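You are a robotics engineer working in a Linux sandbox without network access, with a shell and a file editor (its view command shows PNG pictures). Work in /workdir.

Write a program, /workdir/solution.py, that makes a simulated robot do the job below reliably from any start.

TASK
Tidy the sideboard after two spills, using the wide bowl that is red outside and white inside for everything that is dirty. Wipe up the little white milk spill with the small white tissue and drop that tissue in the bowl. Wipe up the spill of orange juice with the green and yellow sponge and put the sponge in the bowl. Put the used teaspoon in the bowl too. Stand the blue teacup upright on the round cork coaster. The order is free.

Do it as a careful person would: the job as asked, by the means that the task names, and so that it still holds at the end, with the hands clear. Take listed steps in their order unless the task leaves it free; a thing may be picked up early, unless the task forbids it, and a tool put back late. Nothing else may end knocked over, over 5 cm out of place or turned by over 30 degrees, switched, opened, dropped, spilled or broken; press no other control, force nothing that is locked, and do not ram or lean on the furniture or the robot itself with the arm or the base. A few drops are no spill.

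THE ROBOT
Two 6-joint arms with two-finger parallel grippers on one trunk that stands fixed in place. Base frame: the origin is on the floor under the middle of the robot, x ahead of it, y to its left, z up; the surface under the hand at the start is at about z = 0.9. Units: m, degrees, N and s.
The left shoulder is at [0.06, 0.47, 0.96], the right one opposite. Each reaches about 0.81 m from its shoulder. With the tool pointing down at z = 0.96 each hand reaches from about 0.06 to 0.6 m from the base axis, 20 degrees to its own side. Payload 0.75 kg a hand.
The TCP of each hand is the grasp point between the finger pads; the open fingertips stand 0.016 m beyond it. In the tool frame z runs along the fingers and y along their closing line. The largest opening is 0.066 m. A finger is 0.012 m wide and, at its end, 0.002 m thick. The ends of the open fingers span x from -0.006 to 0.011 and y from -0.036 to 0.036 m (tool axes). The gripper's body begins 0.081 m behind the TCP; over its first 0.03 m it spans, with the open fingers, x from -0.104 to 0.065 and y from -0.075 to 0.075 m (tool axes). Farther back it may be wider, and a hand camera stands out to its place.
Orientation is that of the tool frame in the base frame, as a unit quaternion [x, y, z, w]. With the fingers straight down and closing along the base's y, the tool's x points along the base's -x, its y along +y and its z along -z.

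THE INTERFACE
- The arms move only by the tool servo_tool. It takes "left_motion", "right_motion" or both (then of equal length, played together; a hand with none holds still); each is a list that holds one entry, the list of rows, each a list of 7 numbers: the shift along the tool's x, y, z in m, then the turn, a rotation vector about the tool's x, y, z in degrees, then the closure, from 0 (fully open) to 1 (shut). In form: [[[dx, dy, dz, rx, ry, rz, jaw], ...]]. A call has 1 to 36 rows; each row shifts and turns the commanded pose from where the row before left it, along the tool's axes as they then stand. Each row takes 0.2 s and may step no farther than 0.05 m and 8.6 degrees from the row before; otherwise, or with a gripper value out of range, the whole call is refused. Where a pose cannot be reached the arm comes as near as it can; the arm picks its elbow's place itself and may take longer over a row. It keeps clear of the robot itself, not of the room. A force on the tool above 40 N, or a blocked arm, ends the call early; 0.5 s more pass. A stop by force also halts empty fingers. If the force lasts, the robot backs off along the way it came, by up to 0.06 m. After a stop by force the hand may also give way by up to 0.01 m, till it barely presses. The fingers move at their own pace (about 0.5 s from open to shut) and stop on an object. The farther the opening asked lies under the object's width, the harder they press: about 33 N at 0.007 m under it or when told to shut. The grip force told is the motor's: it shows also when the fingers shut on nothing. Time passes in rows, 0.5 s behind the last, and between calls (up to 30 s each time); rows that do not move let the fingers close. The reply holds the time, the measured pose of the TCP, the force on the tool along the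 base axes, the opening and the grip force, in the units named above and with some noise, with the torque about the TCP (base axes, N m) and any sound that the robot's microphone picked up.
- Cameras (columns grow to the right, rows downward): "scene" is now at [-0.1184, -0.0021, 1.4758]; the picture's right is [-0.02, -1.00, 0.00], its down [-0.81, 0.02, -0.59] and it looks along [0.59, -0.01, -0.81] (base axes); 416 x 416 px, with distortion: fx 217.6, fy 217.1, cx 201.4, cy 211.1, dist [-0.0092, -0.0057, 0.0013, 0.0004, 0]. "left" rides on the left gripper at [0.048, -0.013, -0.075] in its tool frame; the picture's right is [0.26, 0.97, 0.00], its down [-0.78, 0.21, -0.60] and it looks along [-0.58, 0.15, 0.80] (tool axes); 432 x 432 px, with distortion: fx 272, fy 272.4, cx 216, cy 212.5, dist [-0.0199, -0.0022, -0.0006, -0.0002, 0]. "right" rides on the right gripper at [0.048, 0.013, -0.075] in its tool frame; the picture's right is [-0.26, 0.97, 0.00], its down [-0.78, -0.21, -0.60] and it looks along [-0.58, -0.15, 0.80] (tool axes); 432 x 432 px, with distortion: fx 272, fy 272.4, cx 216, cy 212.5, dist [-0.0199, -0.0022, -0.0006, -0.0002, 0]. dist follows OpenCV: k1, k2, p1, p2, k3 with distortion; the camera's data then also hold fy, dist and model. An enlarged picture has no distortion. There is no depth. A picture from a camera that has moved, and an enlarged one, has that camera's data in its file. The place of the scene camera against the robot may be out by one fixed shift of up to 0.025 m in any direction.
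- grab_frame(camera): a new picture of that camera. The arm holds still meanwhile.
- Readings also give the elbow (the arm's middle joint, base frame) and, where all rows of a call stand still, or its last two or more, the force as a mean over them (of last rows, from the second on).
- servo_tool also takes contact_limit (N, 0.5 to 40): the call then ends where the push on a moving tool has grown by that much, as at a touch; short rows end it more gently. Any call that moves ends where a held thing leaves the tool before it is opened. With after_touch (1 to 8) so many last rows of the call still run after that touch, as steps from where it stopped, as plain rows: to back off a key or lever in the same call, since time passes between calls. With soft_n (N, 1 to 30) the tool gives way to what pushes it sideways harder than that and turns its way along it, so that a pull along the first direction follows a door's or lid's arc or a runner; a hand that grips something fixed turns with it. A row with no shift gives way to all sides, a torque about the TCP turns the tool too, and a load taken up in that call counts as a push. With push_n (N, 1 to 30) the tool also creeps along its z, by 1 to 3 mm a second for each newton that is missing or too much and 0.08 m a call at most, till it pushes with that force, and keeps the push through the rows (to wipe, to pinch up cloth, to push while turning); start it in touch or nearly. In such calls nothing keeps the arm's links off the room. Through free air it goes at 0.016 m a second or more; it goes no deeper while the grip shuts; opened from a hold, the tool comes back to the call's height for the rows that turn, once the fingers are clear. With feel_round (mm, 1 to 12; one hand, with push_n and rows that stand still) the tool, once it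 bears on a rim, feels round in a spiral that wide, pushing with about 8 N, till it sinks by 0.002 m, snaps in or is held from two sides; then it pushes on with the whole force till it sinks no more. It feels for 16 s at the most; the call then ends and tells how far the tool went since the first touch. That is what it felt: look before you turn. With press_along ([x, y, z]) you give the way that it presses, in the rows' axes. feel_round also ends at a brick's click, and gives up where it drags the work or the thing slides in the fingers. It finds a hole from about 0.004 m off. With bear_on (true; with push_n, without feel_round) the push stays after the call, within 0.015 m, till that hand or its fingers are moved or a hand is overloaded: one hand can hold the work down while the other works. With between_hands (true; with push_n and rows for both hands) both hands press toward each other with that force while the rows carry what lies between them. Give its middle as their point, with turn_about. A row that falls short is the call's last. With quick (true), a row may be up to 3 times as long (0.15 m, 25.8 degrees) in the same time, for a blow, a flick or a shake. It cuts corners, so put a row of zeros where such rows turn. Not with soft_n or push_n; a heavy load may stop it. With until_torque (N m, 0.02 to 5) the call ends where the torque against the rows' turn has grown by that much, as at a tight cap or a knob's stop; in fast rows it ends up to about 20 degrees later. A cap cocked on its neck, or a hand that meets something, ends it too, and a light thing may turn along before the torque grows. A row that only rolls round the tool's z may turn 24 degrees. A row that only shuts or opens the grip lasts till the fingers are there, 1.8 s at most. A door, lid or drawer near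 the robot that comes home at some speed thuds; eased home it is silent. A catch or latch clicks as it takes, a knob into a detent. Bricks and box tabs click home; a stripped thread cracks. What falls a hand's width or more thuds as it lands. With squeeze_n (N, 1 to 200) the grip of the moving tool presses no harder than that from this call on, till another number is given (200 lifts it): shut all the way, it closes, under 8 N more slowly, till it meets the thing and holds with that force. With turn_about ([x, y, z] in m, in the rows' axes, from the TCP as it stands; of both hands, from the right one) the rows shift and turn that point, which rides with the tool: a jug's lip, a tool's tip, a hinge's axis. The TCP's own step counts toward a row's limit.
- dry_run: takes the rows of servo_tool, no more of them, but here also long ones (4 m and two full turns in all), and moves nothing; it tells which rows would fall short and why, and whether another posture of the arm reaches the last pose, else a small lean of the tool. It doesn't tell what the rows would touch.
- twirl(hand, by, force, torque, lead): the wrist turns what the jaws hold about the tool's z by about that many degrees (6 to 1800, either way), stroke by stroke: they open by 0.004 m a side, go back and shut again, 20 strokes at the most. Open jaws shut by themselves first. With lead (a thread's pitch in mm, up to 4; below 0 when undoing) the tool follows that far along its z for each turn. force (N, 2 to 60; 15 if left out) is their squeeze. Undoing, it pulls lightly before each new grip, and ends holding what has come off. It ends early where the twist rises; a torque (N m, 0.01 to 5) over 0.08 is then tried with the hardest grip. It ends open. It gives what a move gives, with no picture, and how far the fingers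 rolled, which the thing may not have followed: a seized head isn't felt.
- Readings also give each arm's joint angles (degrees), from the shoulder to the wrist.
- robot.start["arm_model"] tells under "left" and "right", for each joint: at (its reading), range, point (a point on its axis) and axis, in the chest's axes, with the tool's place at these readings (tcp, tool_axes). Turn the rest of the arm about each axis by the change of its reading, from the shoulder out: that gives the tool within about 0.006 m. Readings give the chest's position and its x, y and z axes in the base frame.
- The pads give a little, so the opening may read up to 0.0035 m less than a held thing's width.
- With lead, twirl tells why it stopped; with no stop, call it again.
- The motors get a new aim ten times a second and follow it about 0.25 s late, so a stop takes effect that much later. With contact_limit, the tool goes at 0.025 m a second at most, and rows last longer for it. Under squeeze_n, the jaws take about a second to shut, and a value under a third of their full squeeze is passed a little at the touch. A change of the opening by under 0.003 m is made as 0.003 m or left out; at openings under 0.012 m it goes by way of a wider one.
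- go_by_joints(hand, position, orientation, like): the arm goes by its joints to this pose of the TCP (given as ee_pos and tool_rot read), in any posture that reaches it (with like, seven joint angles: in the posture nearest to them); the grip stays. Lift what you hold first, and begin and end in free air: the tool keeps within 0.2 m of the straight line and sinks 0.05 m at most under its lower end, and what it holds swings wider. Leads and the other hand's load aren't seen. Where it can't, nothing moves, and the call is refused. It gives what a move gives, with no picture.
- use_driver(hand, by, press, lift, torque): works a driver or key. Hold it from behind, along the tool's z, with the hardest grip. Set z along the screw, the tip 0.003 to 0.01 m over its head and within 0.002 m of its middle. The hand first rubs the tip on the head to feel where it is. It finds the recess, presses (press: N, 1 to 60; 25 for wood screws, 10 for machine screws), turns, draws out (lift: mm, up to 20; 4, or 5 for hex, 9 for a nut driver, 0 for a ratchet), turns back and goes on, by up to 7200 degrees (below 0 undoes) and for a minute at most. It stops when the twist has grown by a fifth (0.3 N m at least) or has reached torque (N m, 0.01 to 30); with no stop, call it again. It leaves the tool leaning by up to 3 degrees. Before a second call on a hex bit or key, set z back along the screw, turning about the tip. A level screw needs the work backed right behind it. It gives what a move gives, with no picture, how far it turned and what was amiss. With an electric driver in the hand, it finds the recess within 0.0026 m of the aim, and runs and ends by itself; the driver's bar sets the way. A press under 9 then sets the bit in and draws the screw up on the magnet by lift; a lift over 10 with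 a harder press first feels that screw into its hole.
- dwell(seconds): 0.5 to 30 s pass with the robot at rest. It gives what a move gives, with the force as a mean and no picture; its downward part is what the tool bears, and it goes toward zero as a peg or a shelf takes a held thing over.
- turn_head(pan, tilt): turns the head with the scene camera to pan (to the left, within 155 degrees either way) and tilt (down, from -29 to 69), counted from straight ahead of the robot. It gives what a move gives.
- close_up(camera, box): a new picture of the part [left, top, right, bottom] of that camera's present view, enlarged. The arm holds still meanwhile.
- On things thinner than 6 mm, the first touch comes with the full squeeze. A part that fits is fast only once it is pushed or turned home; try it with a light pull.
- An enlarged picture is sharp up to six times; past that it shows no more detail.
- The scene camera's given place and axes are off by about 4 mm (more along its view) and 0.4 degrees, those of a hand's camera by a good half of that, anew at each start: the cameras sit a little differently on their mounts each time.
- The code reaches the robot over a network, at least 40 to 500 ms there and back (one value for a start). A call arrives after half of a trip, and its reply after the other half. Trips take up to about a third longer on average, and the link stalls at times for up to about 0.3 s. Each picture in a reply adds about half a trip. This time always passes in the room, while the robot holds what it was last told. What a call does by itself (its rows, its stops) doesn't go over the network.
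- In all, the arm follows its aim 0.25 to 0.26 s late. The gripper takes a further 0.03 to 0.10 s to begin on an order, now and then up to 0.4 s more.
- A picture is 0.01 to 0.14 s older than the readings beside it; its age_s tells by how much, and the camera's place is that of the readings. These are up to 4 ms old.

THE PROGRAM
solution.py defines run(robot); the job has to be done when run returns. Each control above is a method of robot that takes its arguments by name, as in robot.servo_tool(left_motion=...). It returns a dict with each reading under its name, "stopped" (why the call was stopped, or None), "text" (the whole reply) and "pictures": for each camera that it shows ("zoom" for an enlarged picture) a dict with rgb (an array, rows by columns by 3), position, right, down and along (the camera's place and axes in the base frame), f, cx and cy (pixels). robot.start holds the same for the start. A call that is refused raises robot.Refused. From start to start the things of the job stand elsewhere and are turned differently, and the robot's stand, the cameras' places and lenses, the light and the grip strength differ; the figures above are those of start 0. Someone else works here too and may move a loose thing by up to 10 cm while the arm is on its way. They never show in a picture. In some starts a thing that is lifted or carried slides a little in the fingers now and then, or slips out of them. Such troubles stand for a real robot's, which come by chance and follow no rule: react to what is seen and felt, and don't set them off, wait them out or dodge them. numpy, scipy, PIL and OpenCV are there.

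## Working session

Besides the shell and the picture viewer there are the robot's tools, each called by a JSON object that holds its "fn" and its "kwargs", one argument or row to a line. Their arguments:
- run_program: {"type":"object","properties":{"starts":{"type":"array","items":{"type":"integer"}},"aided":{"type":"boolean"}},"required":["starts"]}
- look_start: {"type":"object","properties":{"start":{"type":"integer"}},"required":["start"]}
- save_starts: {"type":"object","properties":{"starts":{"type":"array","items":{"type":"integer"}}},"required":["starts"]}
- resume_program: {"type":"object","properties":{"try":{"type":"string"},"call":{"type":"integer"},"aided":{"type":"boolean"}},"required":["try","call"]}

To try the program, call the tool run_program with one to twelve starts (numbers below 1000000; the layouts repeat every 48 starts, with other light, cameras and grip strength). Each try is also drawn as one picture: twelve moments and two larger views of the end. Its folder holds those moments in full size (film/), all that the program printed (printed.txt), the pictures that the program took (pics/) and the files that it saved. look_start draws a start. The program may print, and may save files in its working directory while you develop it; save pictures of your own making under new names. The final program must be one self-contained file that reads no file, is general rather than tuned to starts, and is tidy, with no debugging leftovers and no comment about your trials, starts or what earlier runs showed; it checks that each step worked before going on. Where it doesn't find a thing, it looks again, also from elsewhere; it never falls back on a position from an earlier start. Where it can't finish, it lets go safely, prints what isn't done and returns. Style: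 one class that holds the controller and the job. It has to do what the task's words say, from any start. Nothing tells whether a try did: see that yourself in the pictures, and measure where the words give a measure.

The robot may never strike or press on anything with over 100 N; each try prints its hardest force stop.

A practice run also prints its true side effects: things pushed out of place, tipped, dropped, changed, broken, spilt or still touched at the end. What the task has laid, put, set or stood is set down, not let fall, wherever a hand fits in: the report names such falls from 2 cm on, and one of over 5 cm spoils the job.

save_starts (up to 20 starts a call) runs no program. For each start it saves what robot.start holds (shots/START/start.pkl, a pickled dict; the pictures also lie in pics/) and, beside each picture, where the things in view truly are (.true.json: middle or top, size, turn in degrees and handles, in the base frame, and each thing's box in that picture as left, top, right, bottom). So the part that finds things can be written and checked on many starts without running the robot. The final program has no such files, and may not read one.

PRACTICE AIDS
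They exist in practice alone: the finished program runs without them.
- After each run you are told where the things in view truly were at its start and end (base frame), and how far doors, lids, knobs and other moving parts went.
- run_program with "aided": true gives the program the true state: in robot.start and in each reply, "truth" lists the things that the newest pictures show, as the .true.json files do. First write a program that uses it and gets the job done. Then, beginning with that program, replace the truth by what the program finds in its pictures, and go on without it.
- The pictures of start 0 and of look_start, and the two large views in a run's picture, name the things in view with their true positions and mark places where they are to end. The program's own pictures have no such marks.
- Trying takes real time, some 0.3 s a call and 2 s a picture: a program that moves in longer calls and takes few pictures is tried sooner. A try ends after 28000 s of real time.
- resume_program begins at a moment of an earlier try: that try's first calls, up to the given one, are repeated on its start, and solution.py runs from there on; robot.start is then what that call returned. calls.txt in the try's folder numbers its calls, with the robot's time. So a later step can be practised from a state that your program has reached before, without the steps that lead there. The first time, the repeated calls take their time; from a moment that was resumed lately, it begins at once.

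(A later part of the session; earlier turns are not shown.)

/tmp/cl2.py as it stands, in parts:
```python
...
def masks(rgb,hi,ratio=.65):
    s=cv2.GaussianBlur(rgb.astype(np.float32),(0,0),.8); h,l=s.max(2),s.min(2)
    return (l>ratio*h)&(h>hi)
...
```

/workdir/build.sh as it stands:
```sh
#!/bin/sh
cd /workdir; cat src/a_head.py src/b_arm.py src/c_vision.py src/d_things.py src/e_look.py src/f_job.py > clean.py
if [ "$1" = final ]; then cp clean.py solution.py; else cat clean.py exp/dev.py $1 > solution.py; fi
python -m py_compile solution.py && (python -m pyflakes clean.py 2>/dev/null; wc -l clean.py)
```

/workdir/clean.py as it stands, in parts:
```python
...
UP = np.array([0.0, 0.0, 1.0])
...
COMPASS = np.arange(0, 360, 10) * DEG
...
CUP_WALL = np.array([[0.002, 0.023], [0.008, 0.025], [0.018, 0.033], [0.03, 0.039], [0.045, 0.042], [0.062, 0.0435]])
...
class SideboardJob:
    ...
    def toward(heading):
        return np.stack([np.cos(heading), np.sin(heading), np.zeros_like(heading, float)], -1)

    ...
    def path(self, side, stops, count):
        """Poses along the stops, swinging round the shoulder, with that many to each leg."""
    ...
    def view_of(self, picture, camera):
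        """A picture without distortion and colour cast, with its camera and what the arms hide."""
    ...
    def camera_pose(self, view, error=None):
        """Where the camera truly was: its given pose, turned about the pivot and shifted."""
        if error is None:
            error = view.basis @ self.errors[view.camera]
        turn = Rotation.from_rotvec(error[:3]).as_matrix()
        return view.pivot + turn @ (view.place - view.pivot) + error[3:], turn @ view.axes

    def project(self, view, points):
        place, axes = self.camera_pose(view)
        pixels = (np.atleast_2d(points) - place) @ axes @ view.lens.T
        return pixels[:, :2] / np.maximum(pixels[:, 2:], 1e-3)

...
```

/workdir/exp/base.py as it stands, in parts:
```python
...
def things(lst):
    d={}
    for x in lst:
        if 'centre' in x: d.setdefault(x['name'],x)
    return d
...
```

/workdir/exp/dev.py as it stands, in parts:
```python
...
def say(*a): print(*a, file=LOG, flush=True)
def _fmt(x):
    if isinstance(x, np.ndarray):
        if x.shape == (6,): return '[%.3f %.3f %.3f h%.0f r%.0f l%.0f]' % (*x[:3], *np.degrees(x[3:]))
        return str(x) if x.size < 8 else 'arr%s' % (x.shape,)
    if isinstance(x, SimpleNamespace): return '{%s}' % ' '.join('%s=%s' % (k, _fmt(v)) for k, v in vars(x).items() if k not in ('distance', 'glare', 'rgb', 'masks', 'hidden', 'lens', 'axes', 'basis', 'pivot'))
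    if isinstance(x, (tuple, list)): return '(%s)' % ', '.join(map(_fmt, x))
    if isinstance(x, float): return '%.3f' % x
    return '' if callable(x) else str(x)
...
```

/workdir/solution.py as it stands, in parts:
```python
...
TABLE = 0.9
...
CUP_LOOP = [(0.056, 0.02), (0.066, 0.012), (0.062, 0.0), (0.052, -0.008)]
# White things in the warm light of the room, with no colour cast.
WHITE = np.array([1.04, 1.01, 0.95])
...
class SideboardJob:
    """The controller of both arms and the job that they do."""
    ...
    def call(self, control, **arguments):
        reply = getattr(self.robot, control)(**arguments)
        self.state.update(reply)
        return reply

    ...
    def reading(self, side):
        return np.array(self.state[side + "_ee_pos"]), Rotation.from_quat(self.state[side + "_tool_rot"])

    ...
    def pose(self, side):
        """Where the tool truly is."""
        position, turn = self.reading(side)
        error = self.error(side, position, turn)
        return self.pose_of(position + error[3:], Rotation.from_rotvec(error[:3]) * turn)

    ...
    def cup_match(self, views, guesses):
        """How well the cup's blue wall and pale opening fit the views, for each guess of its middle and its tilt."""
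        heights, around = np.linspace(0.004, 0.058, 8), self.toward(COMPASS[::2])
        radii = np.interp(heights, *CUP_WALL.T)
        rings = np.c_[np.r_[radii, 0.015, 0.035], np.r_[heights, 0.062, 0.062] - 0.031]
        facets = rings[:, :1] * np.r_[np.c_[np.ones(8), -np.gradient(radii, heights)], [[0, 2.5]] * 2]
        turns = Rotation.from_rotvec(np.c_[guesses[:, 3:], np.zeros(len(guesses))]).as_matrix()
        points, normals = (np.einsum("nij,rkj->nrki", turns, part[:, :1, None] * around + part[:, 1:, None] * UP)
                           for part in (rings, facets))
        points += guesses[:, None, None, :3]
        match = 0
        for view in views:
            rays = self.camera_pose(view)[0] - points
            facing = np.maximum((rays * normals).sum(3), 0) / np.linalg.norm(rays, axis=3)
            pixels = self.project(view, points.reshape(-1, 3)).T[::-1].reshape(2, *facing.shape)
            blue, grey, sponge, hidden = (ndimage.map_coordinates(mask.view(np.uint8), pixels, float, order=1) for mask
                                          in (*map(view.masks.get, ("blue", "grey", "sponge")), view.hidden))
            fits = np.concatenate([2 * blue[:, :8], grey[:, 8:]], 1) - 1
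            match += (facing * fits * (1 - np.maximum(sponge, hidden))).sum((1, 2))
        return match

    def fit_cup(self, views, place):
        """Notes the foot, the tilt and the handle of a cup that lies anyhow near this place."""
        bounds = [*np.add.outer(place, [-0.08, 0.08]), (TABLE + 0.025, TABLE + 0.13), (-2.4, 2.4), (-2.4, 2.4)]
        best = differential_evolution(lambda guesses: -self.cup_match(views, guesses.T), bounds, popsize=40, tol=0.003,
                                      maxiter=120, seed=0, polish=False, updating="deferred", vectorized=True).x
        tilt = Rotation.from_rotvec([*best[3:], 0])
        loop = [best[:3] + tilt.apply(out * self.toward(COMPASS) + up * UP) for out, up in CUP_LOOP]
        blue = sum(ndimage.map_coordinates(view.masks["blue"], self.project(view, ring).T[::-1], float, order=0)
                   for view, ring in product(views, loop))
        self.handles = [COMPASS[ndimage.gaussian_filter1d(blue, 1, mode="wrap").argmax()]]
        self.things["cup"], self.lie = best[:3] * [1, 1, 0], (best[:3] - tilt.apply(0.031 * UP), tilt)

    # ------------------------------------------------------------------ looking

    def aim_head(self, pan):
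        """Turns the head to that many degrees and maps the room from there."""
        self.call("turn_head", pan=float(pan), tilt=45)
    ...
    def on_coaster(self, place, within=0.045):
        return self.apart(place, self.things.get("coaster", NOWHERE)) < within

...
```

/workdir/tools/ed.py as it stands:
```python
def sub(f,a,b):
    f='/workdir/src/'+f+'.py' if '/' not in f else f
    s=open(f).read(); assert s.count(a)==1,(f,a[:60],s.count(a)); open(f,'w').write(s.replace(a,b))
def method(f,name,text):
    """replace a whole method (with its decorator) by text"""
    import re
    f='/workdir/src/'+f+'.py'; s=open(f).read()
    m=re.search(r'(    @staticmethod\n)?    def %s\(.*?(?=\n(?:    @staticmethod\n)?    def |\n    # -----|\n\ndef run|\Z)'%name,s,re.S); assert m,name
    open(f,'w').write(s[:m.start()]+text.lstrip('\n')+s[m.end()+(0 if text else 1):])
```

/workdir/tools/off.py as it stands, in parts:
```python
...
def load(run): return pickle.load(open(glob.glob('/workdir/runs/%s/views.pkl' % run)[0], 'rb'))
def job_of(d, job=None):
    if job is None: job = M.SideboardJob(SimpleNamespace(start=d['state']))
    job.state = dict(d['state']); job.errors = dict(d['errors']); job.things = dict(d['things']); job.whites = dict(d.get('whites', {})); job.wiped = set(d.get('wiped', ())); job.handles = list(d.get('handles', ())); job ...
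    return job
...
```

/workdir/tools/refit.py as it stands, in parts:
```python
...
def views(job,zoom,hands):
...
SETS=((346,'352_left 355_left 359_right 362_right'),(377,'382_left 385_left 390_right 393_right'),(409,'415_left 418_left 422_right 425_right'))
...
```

View /tmp/c.png

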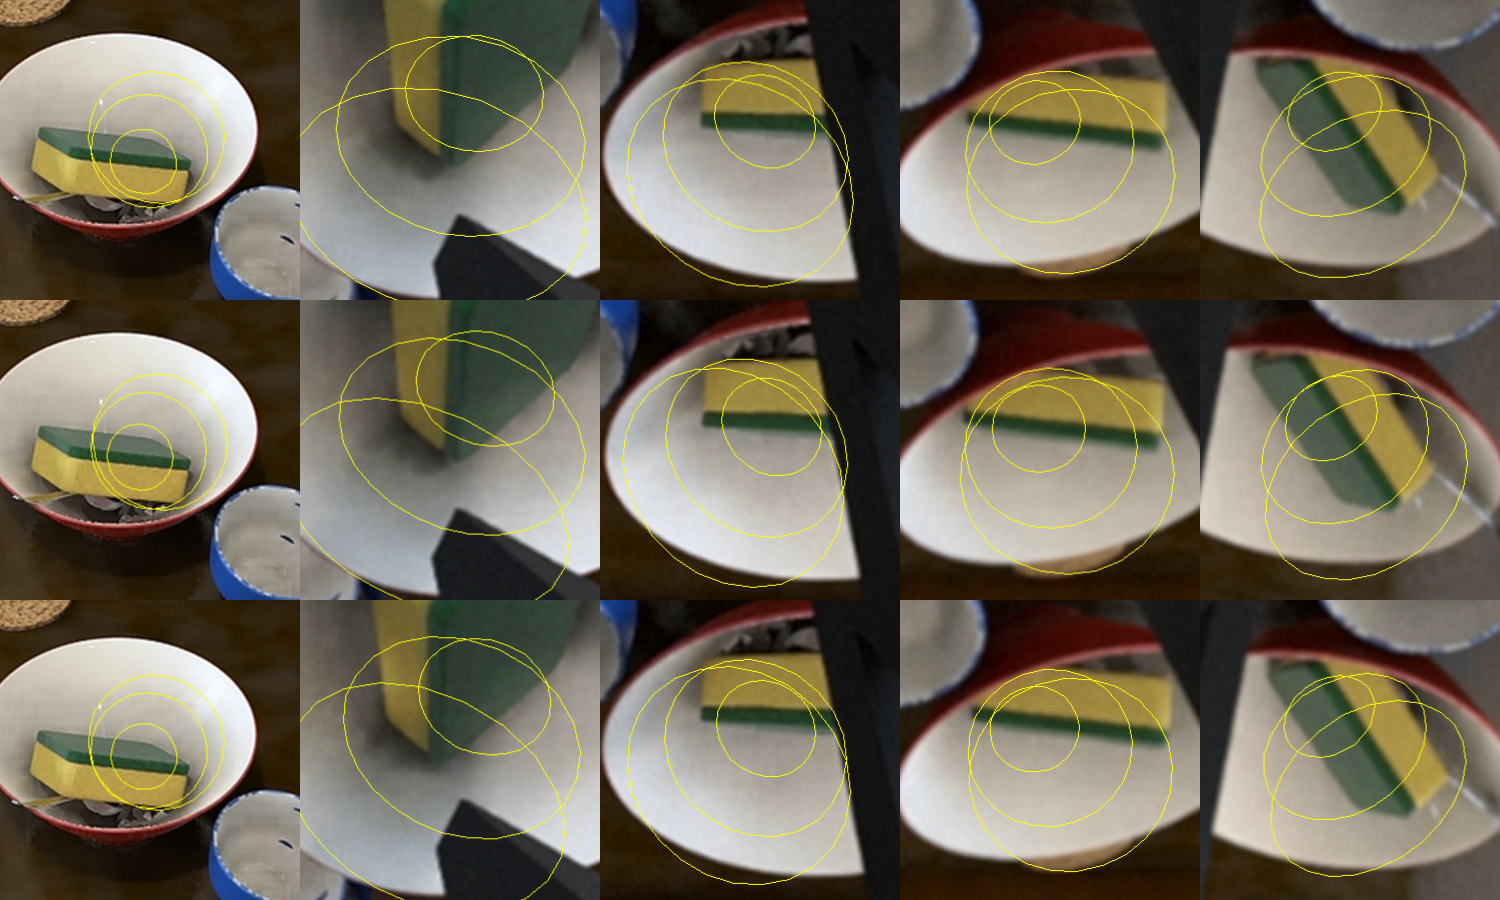

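```bash
cd /workdir; cat > tools/fitbench.py <<'EOF'
import sys,time; sys.path.insert(0,'/workdir/tools')
from refit import *
from scipy.optimize import differential_evolution
from scipy import ndimage
CASES=[]
for zoom,hands in SETS[:2]:
    job=job_of(d0); CASES.append(('2017',job,views(job,zoom,hands.split()),[.323,-.016],[.36,-.025,.933,10,-4]))
def scene_and_hands(run,ns):
    D=load(run); V=[]; job=None
    for d in D:
        if d['n'] in ns: job=job_of(d,job); V.append(view_of(job,d))
    return job,V
CASES.append(('990',*scene_and_hands('052_start990',(3,6,9,13,16)),[.315,-.115],[.333,-.113,.934,-48,32.5]))
CASES.append(('95',*scene_and_hands('053_start95',(3,6,9,13,16)),[.445,.083],[.42,.087,.987,-37,-1]))
def matcher(job,views,gain):
    heights, around = np.linspace(0.004, 0.058, 8), job.toward(M.COMPASS[::2]); UP=M.UP
    radii = np.interp(heights, *M.CUP_WALL.T)
    rings = np.c_[np.r_[radii, 0.015, 0.035], np.r_[heights, 0.062, 0.062] - 0.031]
    facets = rings[:, :1] * np.r_[np.c_[np.ones(8), -np.gradient(radii, heights)], [[0, 2.5]] * 2]
    def f(guesses):
        guesses=guesses.T
        turns = R.from_rotvec(np.c_[guesses[:, 3:], np.zeros(len(guesses))]).as_matrix()
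        points, normals = (np.einsum("nij,rkj->nrki", turns, part[:, :1, None] * around + part[:, 1:, None] * UP) for part in (rings, facets))
        points += guesses[:, None, None, :3]; match = 0
        for view in views:
            rays = job.camera_pose(view)[0] - points
            facing = np.maximum((rays * normals).sum(3), 0) / np.linalg.norm(rays, axis=3)
            pixels = job.project(view, points.reshape(-1, 3)).T[::-1].reshape(2, *facing.shape)
            blue, grey, sponge, hidden = (ndimage.map_coordinates(mask.view(np.uint8), pixels, float, order=1) for mask in (*map(view.masks.get, ("blue", "grey", "sponge")), view.hidden))
            fits = np.concatenate([gain * blue[:, :8], grey[:, 8:]], 1) - 1
            match += (facing * fits * (1 - np.maximum(sponge, hidden))).sum((1, 2))
        return -match
    return f
if __name__=='__main__':
  for gain,strategy,pop,it in ((2,'best1bin',40,120),(3,'best1bin',40,120),(4,'best1bin',40,120),(3,'rand1bin',40,120),(4,'rand1bin',30,120)):
    out=[]; t0=time.process_time()
    for name,job,V,place,true in CASES:
        f=matcher(job,V,gain); ok=0; errs=[]; sc=[]
        for seed in range(5):
            p=np.array(place)+np.random.RandomState(seed).uniform(-.015,.015,2)
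            r=differential_evolution(f,[*np.add.outer(p,[-.08,.08]),(.925,1.03),(-2.4,2.4),(-2.4,2.4)],strategy=strategy,popsize=pop,tol=.003,maxiter=it,seed=seed,polish=False,updating='deferred',vectorized=True)
            e=(np.linalg.norm(r.x[:3]-true[:3])*1e3,np.linalg.norm(np.degrees(r.x[3:])-true[3:])); ok+=e[0]<8 and e[1]<12; errs.append(e); sc.append(-r.fun)
        out.append('%s %d/5 e%s s%.1f..%.1f'%(name,ok,np.median(errs,0).round(),min(sc),max(sc)))
    print(gain,strategy,pop,out,'%.1fs'%((time.process_time()-t0)/20),flush=True)
EOF
timeout 560 python tools/fitbench.py
```

```text
2 best1bin 40 ['2017 2/5 e[101.  18.] s-0.7..0.9', '2017 2/5 e[116.  14.] s-0.5..0.9', '990 4/5 e[3. 0.] s2.9..5.0', '95 5/5 e[1. 0.] s2.7..2.7'] 2.7s
3 best1bin 40 ['2017 3/5 e[1. 2.] s-0.5..2.4', '2017 3/5 e[0. 1.] s-0.5..2.3', '990 4/5 e[3. 1.] s8.2..10.3', '95 5/5 e[1. 0.] s6.0..6.0'] 2.5s
4 best1bin 40 ['2017 5/5 e[0. 2.] s3.8..3.8', '2017 5/5 e[0. 2.] s3.8..3.8', '990 2/5 e[ 16. 178.] s13.4..15.5', '95 5/5 e[1. 1.] s9.1..9.2'] 2.7s
3 rand1bin 40 ['2017 5/5 e[3. 2.] s2.1..2.3', '2017 4/5 e[3. 2.] s1.9..2.2', '990 5/5 e[1. 1.] s10.2..10.3', '95 5/5 e[1. 1.] s5.9..6.0'] 4.8s
4 rand1bin 30 ['2017 5/5 e[1. 2.] s3.8..3.8', '2017 5/5 e[3. 3.] s3.7..3.7', '990 5/5 e[2. 2.] s14.8..15.4', '95 5/5 e[1. 1.] s9.0..9.1'] 3.7s
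```

```bash
cd /workdir; python - <<'EOF'
import sys; sys.path.insert(0,'/workdir/tools')
from ed import *
sub('d_things','[2 * blue[:, :8], grey[:, 8:]]','[4 * blue[:, :8], grey[:, 8:]]')
method('d_things','fit_cup','''
    def fit_cup(self, views, place):
        """Notes the foot, the tilt and the handle of a cup that lies anyhow near this place."""
        bounds = [*np.add.outer(place, [-0.08, 0.08]), (TABLE + 0.025, TABLE + 0.13), (-2.4, 2.4), (-2.4, 2.4)]
        best = differential_evolution(lambda guesses: -self.cup_match(views, guesses.T), bounds, strategy="rand1bin",
                                      popsize=40, maxiter=130, tol=0.003, seed=0, polish=False,
                                      updating="deferred", vectorized=True)
        if -best.fun < CUP_LIKELY * len(views):
            raise RuntimeError("it doesn't show how the cup lies")
        middle, tilt = best.x[:3], Rotation.from_rotvec([*best.x[3:], 0])
        loop = [middle + tilt.apply(out * self.toward(COMPASS) + up * UP) for out, up in CUP_LOOP]
        blue = sum(ndimage.map_coordinates(view.masks["blue"], self.project(view, ring).T[::-1], float, order=0)
                   for view, ring in product(views, loop))
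        self.handles = [COMPASS[ndimage.gaussian_filter1d(blue, 1, mode="wrap").argmax()]]
        self.things["cup"], self.lie = middle * [1, 1, 0], (middle - tilt.apply(0.031 * UP), tilt)
''')
sub('a_head','# White things in','''# How well the cup's shape matches each view at the least, where it is believed.
CUP_LIKELY = 0.25
# White things in''')
EOF
cat > exp/inject_cup.py <<'EOF'

# dev only: lose the cup once somewhere along its carry to the coaster, to exercise the recovery
_sweep = SideboardJob.sweep; LOST = []
def _s(self, side, poses, pace):
    load = self.load[side]
    if load and pace == 0.025 and load.name == 'cup' and not LOST and self.on_coaster(poses[-1], 0.07):
        LOST.append(1); poses = np.array(poses)
        way = np.r_[0, np.cumsum(np.linalg.norm(np.diff(poses[:, :3], axis=0), axis=1))]
        share = np.random.RandomState(int(self.robot.start['pictures']['scene']['rgb'].sum()) % 2 ** 31).uniform(0.1, 0.95)
        k = max(3, int(np.searchsorted(way, share * way[-1])))
        _sweep(self, side, poses[:k], pace)
        say('   INJECT', load.name, '%.2f' % share, _fmt(self.pose(side)))
        self.jaw[side] = 1.0
        self.call('servo_tool', **{side + '_motion': [[[0] * 6 + [j] for j in (0.4,) * 6]]})
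        self.call('servo_tool', **{side + '_motion': [[[0, 0, -0.012, 0, 0, 0, 0.4]] * 3 + [[0] * 6 + [1]] * 7]})
        self.command[side] = self.reading(side)
        poses = self.pose(side)[None].repeat(2, 0)
    return _sweep(self, side, poses, pace)
SideboardJob.sweep = _s
_fit = SideboardJob.fit_cup
def _f(self, views, place):
    t = [t for t in self.state.get('truth', []) if t['name'] == 'teacup']
    say('   TRUE', t and (t[0]['centre'], t[0].get('tilt'), t[0].get('yaw')), 'place', place, len(views))
    _fit(self, views, place); m = self.lie[0] + self.lie[1].apply(0.031 * UP)
    say('   FIT', m, np.degrees(self.lie[1].as_rotvec()), np.degrees(self.lie[1].magnitude()).round(), np.degrees(self.handles), self.cup_match(views, np.r_[m, self.lie[1].as_rotvec()[:2]][None]))
SideboardJob.fit_cup = _f
EOF
./build.sh final; awk 'length>120{print FILENAME": "FNR}' solution.py; cp solution.py /tmp/solution_v11.py; mkdir -p /tmp/src_v11; cp src/* /tmp/src_v11; python tools/refit.py | grep -v "^ "; ./build.sh exp/inject_cup.py
```

```text
1633 clean.py
346 [ 0.36  -0.025  0.933] [10. -2.  0.] [340.] [3.81]
346 [ 0.36  -0.025  0.933] [ 9. -2.  0.] [340.] [3.814]
346 [ 0.36  -0.024  0.933] [11. -2.  0.] [340.] [3.761]
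346 [ 0.36  -0.025  0.933] [ 9. -3.  0.] [340.] [3.802]
377 [ 0.363 -0.026  0.93 ] [10. -2.  0.] [340.] [3.729]
377 [ 0.361 -0.025  0.933] [11. -4.  0.] [340.] [3.709]
377 [ 0.36  -0.025  0.933] [10. -1.  0.] [340.] [3.75]
377 [ 0.363 -0.026  0.929] [ 9. -2.  0.] [340.] [3.737]
409 [ 0.36  -0.025  0.934] [10. -3.  0.] [340.] [3.764]
409 [ 0.36  -0.024  0.933] [11. -3.  0.] [340.] [3.718]
409 [ 0.36  -0.024  0.933] [12. -3.  0.] [340.] [3.687]
409 [ 0.36  -0.025  0.933] [11. -3.  0.] [340.] [3.742]
1633 clean.py
```

{"fn": "run_program", "kwargs": {
  "starts": [1012,1016,1019,1023,1028,1031,1036,1040,1044,1049],
  "aided": true
}}

```text
start 1012: the program ran to its end; ended at 962 s after 522 calls; force stops 0; side effects: cup tipped; cup is still touched; cup was dropped, not set down; picture: runs/056_start1012/film.png
truly, at the start (base frame, m): small tissue middle [0.409, -0.083, 0.905], its own corners [[0.348, -0.063, 0.9], [0.39, -0.151, 0.9], [0.475, -0.113, 0.906], [0.429, -0.017, 0.9]], 92% lying open; noodle bowl middle [0.414, 0.12, 0.942], turned 179.0 degrees; teaspoon middle [0.506, 0.408, 0.907], turned 180.0 degrees; sponge middle [0.288, 0.275, 0.916]; teacup middle [0.355, -0.223, 0.931], turned 48.0 degrees; coaster top [0.602, 0.206, 0.906], turned -72.0 degrees; purple towel middle [0.578, -0.568, 1.111], its own corners [[0.589, -0.306, 0.903], [0.48, -0.881, 0.906], [0.689, -0.922, 1.101], [0.701, -0.26, 1.101]], 24% lying open; spare vacuum jug middle [0.595, -0.405, 1.067], turned 107.0 degrees; spare vacuum jug middle [0.595, -0.58, 1.067], turned 107.0 degrees; coaster middle [0.602, 0.206, 0.903], turned -72.0 degrees; spare vacuum jug middle [0.594, -0.755, 1.055], turned 107.0 degrees; water jug lid middle [0.552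, 0.62, 1.226], turned to -0.0 degrees (shut 0.0, open 80.0); water jug middle [0.532, 0.624, 1.058], turned -11.0 degrees
truly, at the end (base frame, m): small tissue middle [0.397, 0.103, 0.921], its own corners [[0.375, 0.114, 0.92], [0.394, 0.081, 0.926], [0.418, 0.081, 0.931], [0.404, 0.105, 0.928]], 17% lying open; noodle bowl middle [0.414, 0.12, 0.942], turned 179.0 degrees; teaspoon middle [0.439, 0.102, 0.949], turned 148.0 degrees; sponge middle [0.418, 0.125, 0.954]; teacup middle [0.153, 0.033, 0.864], turned 174.0 degrees; coaster top [0.602, 0.206, 0.906], turned -72.0 degrees; water jug middle [0.532, 0.624, 1.058], turned -11.0 degrees; water jug lid middle [0.552, 0.62, 1.226], turned to -0.0 degrees (shut 0.0, open 80.0); purple towel middle [0.578, -0.568, 1.111], its own corners [[0.589, -0.306, 0.903], [0.48, -0.881, 0.906], [0.689, -0.922, 1.101], [0.701, -0.26, 1.101]], 24% lying open; spare vacuum jug middle [0.595, -0.58, 1.067], turned 107.0 degrees; spare vacuum jug middle [0.594, -0.755, 1.055], turned 107.0 degrees
truly, parts that move: water jug lid turns from 0 (shut) to 80 (open) degrees: -0 at the start, -0 to -0 on the way, -0 at the end; jug end drawer slides from 0 (shut) to 268 (open) mm: 0 at the start, 0 to 0 on the way, 0 at the end; centre drawer slides from 0 (shut) to 268 (open) mm: 0 at the start, 0 to 0 on the way, 0 at the end; towel end drawer slides from 0 (shut) to 268 (open) mm: 0 at the start, 0 to 0 on the way, 0 at the end
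Not done: the cup is not in its place, as the cup was not found.

start 1016: the program ran to its end; ended at 540 s after 387 calls; force stops 0; side effects: none; picture: runs/056_start1016/film.png
truly, at the start (base frame, m): small tissue middle [0.409, -0.083, 0.905], its own corners [[0.348, -0.063, 0.9], [0.39, -0.151, 0.9], [0.475, -0.113, 0.906], [0.429, -0.017, 0.9]], 92% lying open; noodle bowl middle [0.37, 0.09, 0.942], turned -90.0 degrees; teaspoon middle [0.444, 0.446, 0.907], turned -84.0 degrees; sponge middle [0.35, 0.262, 0.916]; teacup middle [0.35, -0.227, 0.931], turned -119.0 degrees; coaster top [0.602, 0.109, 0.906], turned 95.0 degrees; purple towel middle [0.578, -0.568, 1.111], its own corners [[0.589, -0.306, 0.903], [0.48, -0.881, 0.906], [0.689, -0.922, 1.101], [0.701, -0.26, 1.101]], 24% lying open; spare vacuum jug middle [0.595, -0.405, 1.067], turned 107.0 degrees; spare vacuum jug middle [0.595, -0.58, 1.067], turned 107.0 degrees; spare vacuum jug middle [0.594, -0.755, 1.055], turned 107.0 degrees; water jug middle [0.532, 0.624, 1.058], turned -11.0 degrees
truly, at the end (base frame, m): noodle bowl middle [0.37, 0.09, 0.942], turned -90.0 degrees; teaspoon middle [0.397, 0.076, 0.948], turned 149.0 degrees; sponge middle [0.368, 0.089, 0.956]; teacup middle [0.6, 0.088, 0.937], turned -95.0 degrees; water jug lid middle [0.552, 0.62, 1.226], turned to -0.0 degrees (shut 0.0, open 80.0); water jug middle [0.532, 0.624, 1.058], turned -11.0 degrees; purple towel middle [0.578, -0.568, 1.111], its own corners [[0.589, -0.306, 0.903], [0.48, -0.881, 0.906], [0.689, -0.922, 1.101], [0.701, -0.26, 1.101]], 24% lying open
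truly, parts that move: water jug lid turns from 0 (shut) to 80 (open) degrees: -0 at the start, -0 to -0 on the way, -0 at the end; jug end drawer slides from 0 (shut) to 268 (open) mm: 0 at the start, 0 to 0 on the way, 0 at the end; centre drawer slides from 0 (shut) to 268 (open) mm: 0 at the start, 0 to 0 on the way, 0 at the end; towel end drawer slides from 0 (shut) to 268 (open) mm: 0 at the start, 0 to 0 on the way, 0 at the end

start 1019: the program ran to its end; ended at 561 s after 409 calls; force stops 0; side effects: none; picture: runs/056_start1019/film.png
truly, at the start (base frame, m): small tissue middle [0.409, -0.083, 0.905], its own corners [[0.348, -0.063, 0.9], [0.39, -0.151, 0.9], [0.475, -0.113, 0.906], [0.429, -0.017, 0.9]], 92% lying open; noodle bowl middle [0.37, 0.09, 0.942], turned -90.0 degrees; teaspoon middle [0.49, 0.373, 0.907], turned -55.0 degrees; sponge middle [0.323, 0.236, 0.916]; teacup middle [0.283, -0.156, 0.931], turned -87.0 degrees; coaster top [0.578, 0.217, 0.906], turned 42.0 degrees; purple towel middle [0.578, -0.568, 1.111], its own corners [[0.589, -0.306, 0.903], [0.48, -0.881, 0.906], [0.689, -0.922, 1.101], [0.701, -0.26, 1.101]], 24% lying open; spare vacuum jug middle [0.595, -0.405, 1.067], turned 107.0 degrees; spare vacuum jug middle [0.595, -0.58, 1.067], turned 107.0 degrees; coaster middle [0.578, 0.217, 0.903], turned 42.0 degrees; spare vacuum jug middle [0.594, -0.755, 1.055], turned 107.0 degrees
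truly, at the end (base frame, m): small tissue middle [0.357, 0.102, 0.931], its own corners [[0.32, 0.098, 0.953], [0.357, 0.072, 0.911], [0.402, 0.08, 0.914], [0.337, 0.117, 0.924]], 27% lying open; noodle bowl middle [0.37, 0.094, 0.942], turned -83.0 degrees; teaspoon middle [0.329, 0.106, 0.952], turned 9.0 degrees; sponge middle [0.374, 0.091, 0.96]; teacup middle [0.555, 0.227, 0.937], turned 163.0 degrees; water jug lid middle [0.552, 0.62, 1.226], turned to -0.0 degrees (shut 0.0, open 80.0); water jug middle [0.532, 0.624, 1.058], turned -11.0 degrees; purple towel middle [0.578, -0.568, 1.111], its own corners [[0.589, -0.306, 0.903], [0.48, -0.881, 0.906], [0.689, -0.922, 1.101], [0.701, -0.26, 1.101]], 24% lying open; spare vacuum jug middle [0.594, -0.755, 1.055], turned 107.0 degrees; spare vacuum jug middle [0.595, -0.58, 1.067], turned 107.0 degrees
truly, parts that move: water jug lid turns from 0 (shut) to 80 (open) degrees: -0 at the start, -0 to -0 on the way, -0 at the end; jug end drawer slides from 0 (shut) to 268 (open) mm: 0 at the start, 0 to 0 on the way, 0 at the end; centre drawer slides from 0 (shut) to 268 (open) mm: 0 at the start, 0 to 0 on the way, 0 at the end

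start 1023: the program ran to its end; ended at 760 s after 449 calls; force stops 0; side effects: cup tipped; cup was dropped, not set down; teacup was let fall 16 cm into its place; picture: runs/056_start1023/film.png
truly, at the start (base frame, m): small tissue middle [0.409, -0.083, 0.905], its own corners [[0.348, -0.063, 0.9], [0.39, -0.151, 0.9], [0.475, -0.113, 0.906], [0.429, -0.017, 0.9]], 92% lying open; noodle bowl middle [0.34, 0.085, 0.942], turned -87.0 degrees; teaspoon middle [0.532, 0.438, 0.907], turned 145.0 degrees; sponge middle [0.337, 0.248, 0.916]; teacup middle [0.282, -0.124, 0.931], turned -79.0 degrees; coaster top [0.562, 0.221, 0.906], turned 111.0 degrees; purple towel middle [0.578, -0.568, 1.111], its own corners [[0.589, -0.306, 0.903], [0.48, -0.881, 0.906], [0.689, -0.922, 1.101], [0.701, -0.26, 1.101]], 24% lying open; spare vacuum jug middle [0.595, -0.405, 1.067], turned 107.0 degrees; spare vacuum jug middle [0.595, -0.58, 1.067], turned 107.0 degrees; coaster middle [0.562, 0.221, 0.903], turned 111.0 degrees; water jug middle [0.532, 0.624, 1.058], turned -11.0 degrees; spare vacuum jug middle [0.594, -0.755, 1.055], turned 107.0 degrees
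truly, at the end (base frame, m): small tissue middle [0.308, 0.082, 0.931], its own corners [[0.298, 0.064, 0.931], [0.315, 0.065, 0.963], [0.324, 0.104, 0.945], [0.293, 0.084, 0.927]], 12% lying open; noodle bowl middle [0.338, 0.085, 0.942], turned -86.0 degrees; teaspoon middle [0.315, 0.07, 0.947], turned 34.0 degrees; sponge middle [0.342, 0.096, 0.959]; teacup middle [0.522, 0.093, 0.929], turned -81.0 degrees; coaster top [0.562, 0.221, 0.906], turned 111.0 degrees; water jug lid middle [0.552, 0.62, 1.226], turned to -0.0 degrees (shut 0.0, open 80.0); water jug middle [0.532, 0.624, 1.058], turned -11.0 degrees; purple towel middle [0.578, -0.568, 1.111], its own corners [[0.589, -0.306, 0.903], [0.48, -0.881, 0.906], [0.689, -0.922, 1.101], [0.701, -0.26, 1.101]], 24% lying open; spare vacuum jug middle [0.595, -0.58, 1.067], turned 107.0 degrees; spare vacuum jug middle [0.594, -0.755, 1.055], turned 107.0 degrees
truly, parts that move: water jug lid turns from 0 (shut) to 80 (open) degrees: -0 at the start, -0 to -0 on the way, -0 at the end; jug end drawer slides from 0 (shut) to 268 (open) mm: 0 at the start, 0 to 0 on the way, 0 at the end; centre drawer slides from 0 (shut) to 268 (open) mm: 0 at the start, 0 to 0 on the way, 0 at the end
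Not done: the cup is not in its place, as the cup is out of reach.

start 1028: the program ran to its end; ended at 698 s after 386 calls; force stops 0; side effects: cup tipped; cup was dropped, not set down; teacup was let fall 11 cm into its place; picture: runs/056_start1028/film.png
truly, at the start (base frame, m): small tissue middle [0.409, -0.083, 0.905], its own corners [[0.348, -0.063, 0.9], [0.39, -0.151, 0.9], [0.475, -0.113, 0.906], [0.429, -0.017, 0.9]], 92% lying open; noodle bowl middle [0.37, 0.09, 0.942], turned -90.0 degrees; teaspoon middle [0.565, 0.364, 0.907], turned -63.0 degrees; sponge middle [0.273, 0.239, 0.916]; teacup middle [0.371, -0.233, 0.931], turned 29.0 degrees; coaster top [0.566, 0.193, 0.906], turned 103.0 degrees; purple towel middle [0.578, -0.568, 1.111], its own corners [[0.589, -0.306, 0.903], [0.48, -0.881, 0.906], [0.689, -0.922, 1.101], [0.701, -0.26, 1.101]], 24% lying open; spare vacuum jug middle [0.595, -0.405, 1.067], turned 107.0 degrees; spare vacuum jug middle [0.595, -0.58, 1.067], turned 107.0 degrees; coaster middle [0.566, 0.193, 0.903], turned 103.0 degrees; spare vacuum jug middle [0.594, -0.755, 1.055], turned 107.0 degrees
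truly, at the end (base frame, m): small tissue middle [0.339, 0.081, 0.926], its own corners [[0.319, 0.069, 0.937], [0.349, 0.075, 0.932], [0.361, 0.052, 0.919], [0.363, 0.066, 0.921]], 18% lying open; noodle bowl middle [0.37, 0.09, 0.942], turned -90.0 degrees; teaspoon middle [0.372, 0.118, 0.947], turned -89.0 degrees; sponge middle [0.371, 0.088, 0.957]; teacup middle [0.616, 0.344, 0.931], turned -172.0 degrees; coaster top [0.566, 0.193, 0.906], turned 103.0 degrees; water jug lid middle [0.552, 0.62, 1.226], turned to -0.0 degrees (shut 0.0, open 80.0); water jug middle [0.532, 0.624, 1.058], turned -11.0 degrees; purple towel middle [0.578, -0.568, 1.111], its own corners [[0.589, -0.306, 0.903], [0.48, -0.881, 0.906], [0.689, -0.922, 1.101], [0.701, -0.26, 1.101]], 24% lying open; spare vacuum jug middle [0.595, -0.58, 1.067], turned 107.0 degrees
truly, parts that move: water jug lid turns from 0 (shut) to 80 (open) degrees: -0 at the start, -0 to -0 on the way, -0 at the end; jug end drawer slides from 0 (shut) to 268 (open) mm: 0 at the start, 0 to 0 on the way, 0 at the end; centre drawer slides from 0 (shut) to 268 (open) mm: 0 at the start, 0 to 0 on the way, 0 at the end; towel end drawer slides from 0 (shut) to 268 (open) mm: 0 at the start, 0 to 0 on the way, 0 at the end
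Not done: the cup is not in its place, as the cup is out of reach.

start 1031: the program ran to its end; ended at 582 s after 369 calls; force stops 0; side effects: none; picture: runs/056_start1031/film.png
truly, at the start (base frame, m): small tissue middle [0.409, -0.133, 0.905], its own corners [[0.348, -0.113, 0.9], [0.39, -0.201, 0.9], [0.475, -0.163, 0.906], [0.429, -0.067, 0.9]], 92% lying open; noodle bowl middle [0.313, 0.052, 0.942], turned 178.0 degrees; teaspoon middle [0.544, 0.346, 0.907], turned 137.0 degrees; sponge middle [0.337, 0.214, 0.916]; teacup middle [0.292, -0.28, 0.931], turned 98.0 degrees; coaster top [0.587, 0.102, 0.906], turned 52.0 degrees; spare vacuum jug middle [0.595, -0.455, 1.067], turned 107.0 degrees; purple towel middle [0.578, -0.618, 1.111], its own corners [[0.589, -0.356, 0.903], [0.48, -0.931, 0.906], [0.689, -0.972, 1.101], [0.701, -0.31, 1.101]], 24% lying open; spare vacuum jug middle [0.595, -0.63, 1.067], turned 107.0 degrees; coaster middle [0.587, 0.102, 0.903], turned 52.0 degrees; spare vacuum jug middle [0.594, -0.805, 1.055], turned 107.0 degrees
truly, at the end (base frame, m): noodle bowl middle [0.313, 0.052, 0.942], turned 177.0 degrees; teaspoon middle [0.338, 0.04, 0.947], turned 149.0 degrees; sponge middle [0.31, 0.055, 0.958]; teacup middle [0.581, 0.116, 0.937], turned 112.0 degrees; coaster top [0.587, 0.102, 0.906], turned 52.0 degrees; purple towel middle [0.578, -0.618, 1.111], its own corners [[0.589, -0.356, 0.903], [0.48, -0.931, 0.906], [0.689, -0.972, 1.101], [0.701, -0.31, 1.101]], 24% lying open; water jug middle [0.532, 0.574, 1.058], turned -11.0 degrees; water jug lid middle [0.552, 0.57, 1.226], turned to -0.0 degrees (shut 0.0, open 80.0); spare vacuum jug middle [0.595, -0.63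, 1.067], turned 107.0 degrees
truly, parts that move: water jug lid turns from 0 (shut) to 80 (open) degrees: -0 at the start, -0 to -0 on the way, -0 at the end; jug end drawer slides from 0 (shut) to 268 (open) mm: 0 at the start, 0 to 0 on the way, 0 at the end; centre drawer slides from 0 (shut) to 268 (open) mm: 0 at the start, 0 to 0 on the way, 0 at the end; towel end drawer slides from 0 (shut) to 268 (open) mm: 0 at the start, 0 to 0 on the way, 0 at the end

start 1036: the program ran to its end; ended at 520 s after 378 calls; force stops 0; side effects: none; picture: runs/056_start1036/film.png
truly, at the start (base frame, m): small tissue middle [0.409, -0.183, 0.905], its own corners [[0.348, -0.163, 0.9], [0.39, -0.251, 0.9], [0.475, -0.213, 0.906], [0.429, -0.117, 0.9]], 92% lying open; noodle bowl middle [0.37, -0.01, 0.942], turned -90.0 degrees; teaspoon middle [0.612, 0.238, 0.907], turned -109.0 degrees; sponge middle [0.325, 0.15, 0.916]; teacup middle [0.292, -0.327, 0.931], turned -45.0 degrees; coaster top [0.552, 0.048, 0.906], turned -130.0 degrees; coaster middle [0.552, 0.048, 0.903], turned -130.0 degrees
truly, at the end (base frame, m): small tissue middle [0.356, -0.005, 0.915], its own corners [[0.331, 0.013, 0.925], [0.345, -0.036, 0.922], [0.364, -0.034, 0.939], [0.356, 0.021, 0.913]], 27% lying open; noodle bowl middle [0.37, -0.01, 0.942], turned -90.0 degrees; teaspoon middle [0.365, -0.042, 0.946], turned 60.0 degrees; sponge middle [0.37, -0.013, 0.954]; teacup middle [0.566, 0.056, 0.937], turned -17.0 degrees; coaster top [0.551, 0.047, 0.906], turned -130.0 degrees; purple towel middle [0.577, -0.668, 1.111], its own corners [[0.589, -0.406, 0.903], [0.48, -0.981, 0.906], [0.689, -1.022, 1.101], [0.701, -0.36, 1.101]],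 24% lying open; water jug middle [0.533, 0.523, 1.058], turned -11.0 degrees; water jug lid middle [0.552, 0.52, 1.226], turned to -0.0 degrees (shut 0.0, open 80.0); spare vacuum jug middle [0.595, -0.68, 1.067], turned 107.0 degrees
truly, parts that move: water jug lid turns from 0 (shut) to 80 (open) degrees: -0 at the start, -0 to -0 on the way, -0 at the end; jug end drawer slides from 0 (shut) to 268 (open) mm: 0 at the start, 0 to 0 on the way, 0 at the end; centre drawer slides from 0 (shut) to 268 (open) mm: 0 at the start, 0 to 0 on the way, 0 at the end; towel end drawer slides from 0 (shut) to 268 (open) mm: 0 at the start, 0 to 0 on the way, 0 at the end

start 1040: the program ran to its end; ended at 694 s after 390 calls; force stops 0; side effects: none; picture: runs/056_start1040/film.png
truly, at the start (base frame, m): small tissue middle [0.459, -0.083, 0.905], its own corners [[0.398, -0.063, 0.9], [0.44, -0.151, 0.9], [0.525, -0.113, 0.906], [0.479, -0.017, 0.9]], 92% lying open; noodle bowl middle [0.386, 0.087, 0.942], turned -3.0 degrees; teaspoon middle [0.635, 0.246, 0.907], turned -114.0 degrees; sponge middle [0.431, 0.244, 0.916]; teacup middle [0.357, -0.234, 0.931], turned -146.0 degrees; coaster top [0.596, 0.081, 0.906], turned -63.0 degrees; purple towel middle [0.628, -0.568, 1.111], its own corners [[0.639, -0.306, 0.903], [0.53, -0.881, 0.906], [0.739, -0.922, 1.101], [0.751, -0.26, 1.101]], 24% lying open; spare vacuum jug middle [0.645, -0.405, 1.067], turned 107.0 degrees; spare vacuum jug middle [0.645, -0.58, 1.067], turned 107.0 degrees; coaster middle [0.596, 0.081, 0.903], turned -63.0 degrees
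truly, at the end (base frame, m): small tissue middle [0.37, 0.073, 0.919], its own corners [[0.368, 0.092, 0.908], [0.371, 0.051, 0.92], [0.403, 0.059, 0.912], [0.373, 0.088, 0.917]], 13% lying open; noodle bowl middle [0.386, 0.087, 0.942], turned -3.0 degrees; teaspoon middle [0.357, 0.095, 0.947], turned -27.0 degrees; sponge middle [0.385, 0.088, 0.956]; teacup middle [0.6, 0.091, 0.937], turned 39.0 degrees; water jug middle [0.582, 0.624, 1.058], turned -11.0 degrees; water jug lid middle [0.602, 0.62, 1.226], turned to -0.0 degrees (shut 0.0, open 80.0)
truly, parts that move: water jug lid turns from 0 (shut) to 80 (open) degrees: -0 at the start, -0 to -0 on the way, -0 at the end; jug end drawer slides from 0 (shut) to 268 (open) mm: 0 at the start, 0 to 0 on the way, 0 at the end; centre drawer slides from 0 (shut) to 268 (open) mm: 0 at the start, 0 to 0 on the way, 0 at the end; towel end drawer slides from 0 (shut) to 268 (open) mm: 0 at the start, 0 to 0 on the way, 0 at the end

start 1044: the program ran to its end; ended at 479 s after 336 calls; force stops 0; side effects: none; picture: runs/056_start1044/film.png
truly, at the start (base frame, m): small tissue middle [0.409, -0.283, 0.905], its own corners [[0.348, -0.263, 0.9], [0.39, -0.351, 0.9], [0.475, -0.313, 0.906], [0.429, -0.217, 0.9]], 92% lying open; noodle bowl middle [0.37, -0.11, 0.942], turned -90.0 degrees; teaspoon middle [0.596, 0.159, 0.907], turned -8.0 degrees; sponge middle [0.383, 0.045, 0.916]; teacup middle [0.398, -0.418, 0.931], turned -82.0 degrees; coaster top [0.605, -0.124, 0.906], turned -26.0 degrees; water jug lid middle [0.552, 0.42, 1.226], turned to -0.0 degrees (shut 0.0, open 80.0); water jug middle [0.532, 0.424, 1.058], turned -11.0 degrees; coaster middle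 [0.605, -0.124, 0.903], turned -26.0 degrees; centre drawer middle [0.404, -0.289, 0.748], slid to 0.0 (shut 0.0, open 0.268)
truly, at the end (base frame, m): small tissue middle [0.365, -0.125, 0.935], its own corners [[0.339, -0.122, 0.952], [0.362, -0.144, 0.932], [0.397, -0.14, 0.92], [0.355, -0.121, 0.924]], 18% lying open; noodle bowl middle [0.368, -0.112, 0.942], turned -96.0 degrees; teaspoon middle [0.336, -0.124, 0.949], turned -5.0 degrees; sponge middle [0.378, -0.118, 0.954]; teacup middle [0.604, -0.119, 0.937], turned 24.0 degrees; purple towel middle [0.578, -0.768, 1.111], its own corners [[0.589, -0.506, 0.903], [0.48, -1.081, 0.906], [0.689, -1.122, 1.101], [0.701, -0.46, 1.101]], 24% lying open
truly, parts that move: water jug lid turns from 0 (shut) to 80 (open) degrees: -0 at the start, -0 to -0 on the way, -0 at the end; centre drawer slides from 0 (shut) to 268 (open) mm: 0 at the start, 0 to 0 on the way, 0 at the end; jug end drawer slides from 0 (shut) to 268 (open) mm: 0 at the start, 0 to 0 on the way, 0 at the end

start 1049: the program ran to its end; ended at 744 s after 492 calls; force stops 0; side effects: none; picture: runs/056_start1049/film.png
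truly, at the start (base frame, m): small tissue middle [0.409, -0.183, 0.905], its own corners [[0.348, -0.163, 0.9], [0.39, -0.251, 0.9], [0.475, -0.213, 0.906], [0.429, -0.117, 0.9]], 92% lying open; noodle bowl middle [0.37, -0.01, 0.942], turned -90.0 degrees; teaspoon middle [0.494, 0.321, 0.907], turned 69.0 degrees; sponge middle [0.435, 0.174, 0.916]; teacup middle [0.341, -0.338, 0.931], turned -72.0 degrees; coaster top [0.616, 0.113, 0.906], turned -73.0 degrees; purple towel middle [0.578, -0.668, 1.111], its own corners [[0.589, -0.406, 0.903], [0.48, -0.981, 0.906], [0.689, -1.022, 1.101], [0.701, -0.36, 1.101]], 24% lying open; spare vacuum jug middle [0.595, -0.68, 1.067], turned 107.0 degrees; coaster middle [0.616, 0.113, 0.903], turned -73.0 degrees
truly, at the end (base frame, m): small tissue middle [0.361, -0.007, 0.918], its own corners [[0.357, 0.013, 0.908], [0.347, -0.028, 0.908], [0.376, -0.038, 0.908], [0.369, 0.02, 0.926]], 17% lying open; noodle bowl middle [0.37, -0.01, 0.942], turned -90.0 degrees; teaspoon middle [0.406, -0.024, 0.952], turned 139.0 degrees; sponge middle [0.371, 0.001, 0.957]; teacup middle [0.604, 0.104, 0.937], turned -77.0 degrees; purple towel middle [0.578, -0.668, 1.111], its own corners [[0.589, -0.406, 0.903], [0.48, -0.981, 0.906], [0.689, -1.022, 1.101], [0.701, -0.36, 1.101]], 24% lying open; water jug lid middle [0.552, 0.52, 1.226], turned to -0.0 degrees (shut 0.0, open 80.0); water jug middle [0.532, 0.524, 1.058], turned -11.0 degrees; spare vacuum jug middle [0.595, -0.68, 1.067], turned 107.0 degrees
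truly, parts that move: water jug lid turns from 0 (shut) to 80 (open) degrees: -0 at the start, -0 to -0 on the way, -0 at the end; jug end drawer slides from 0 (shut) to 268 (open) mm: 0 at the start, 0 to 0 on the way, 0 at the end; centre drawer slides from 0 (shut) to 268 (open) mm: 0 at the start, 0 to 0 on the way, 0 at the end
```

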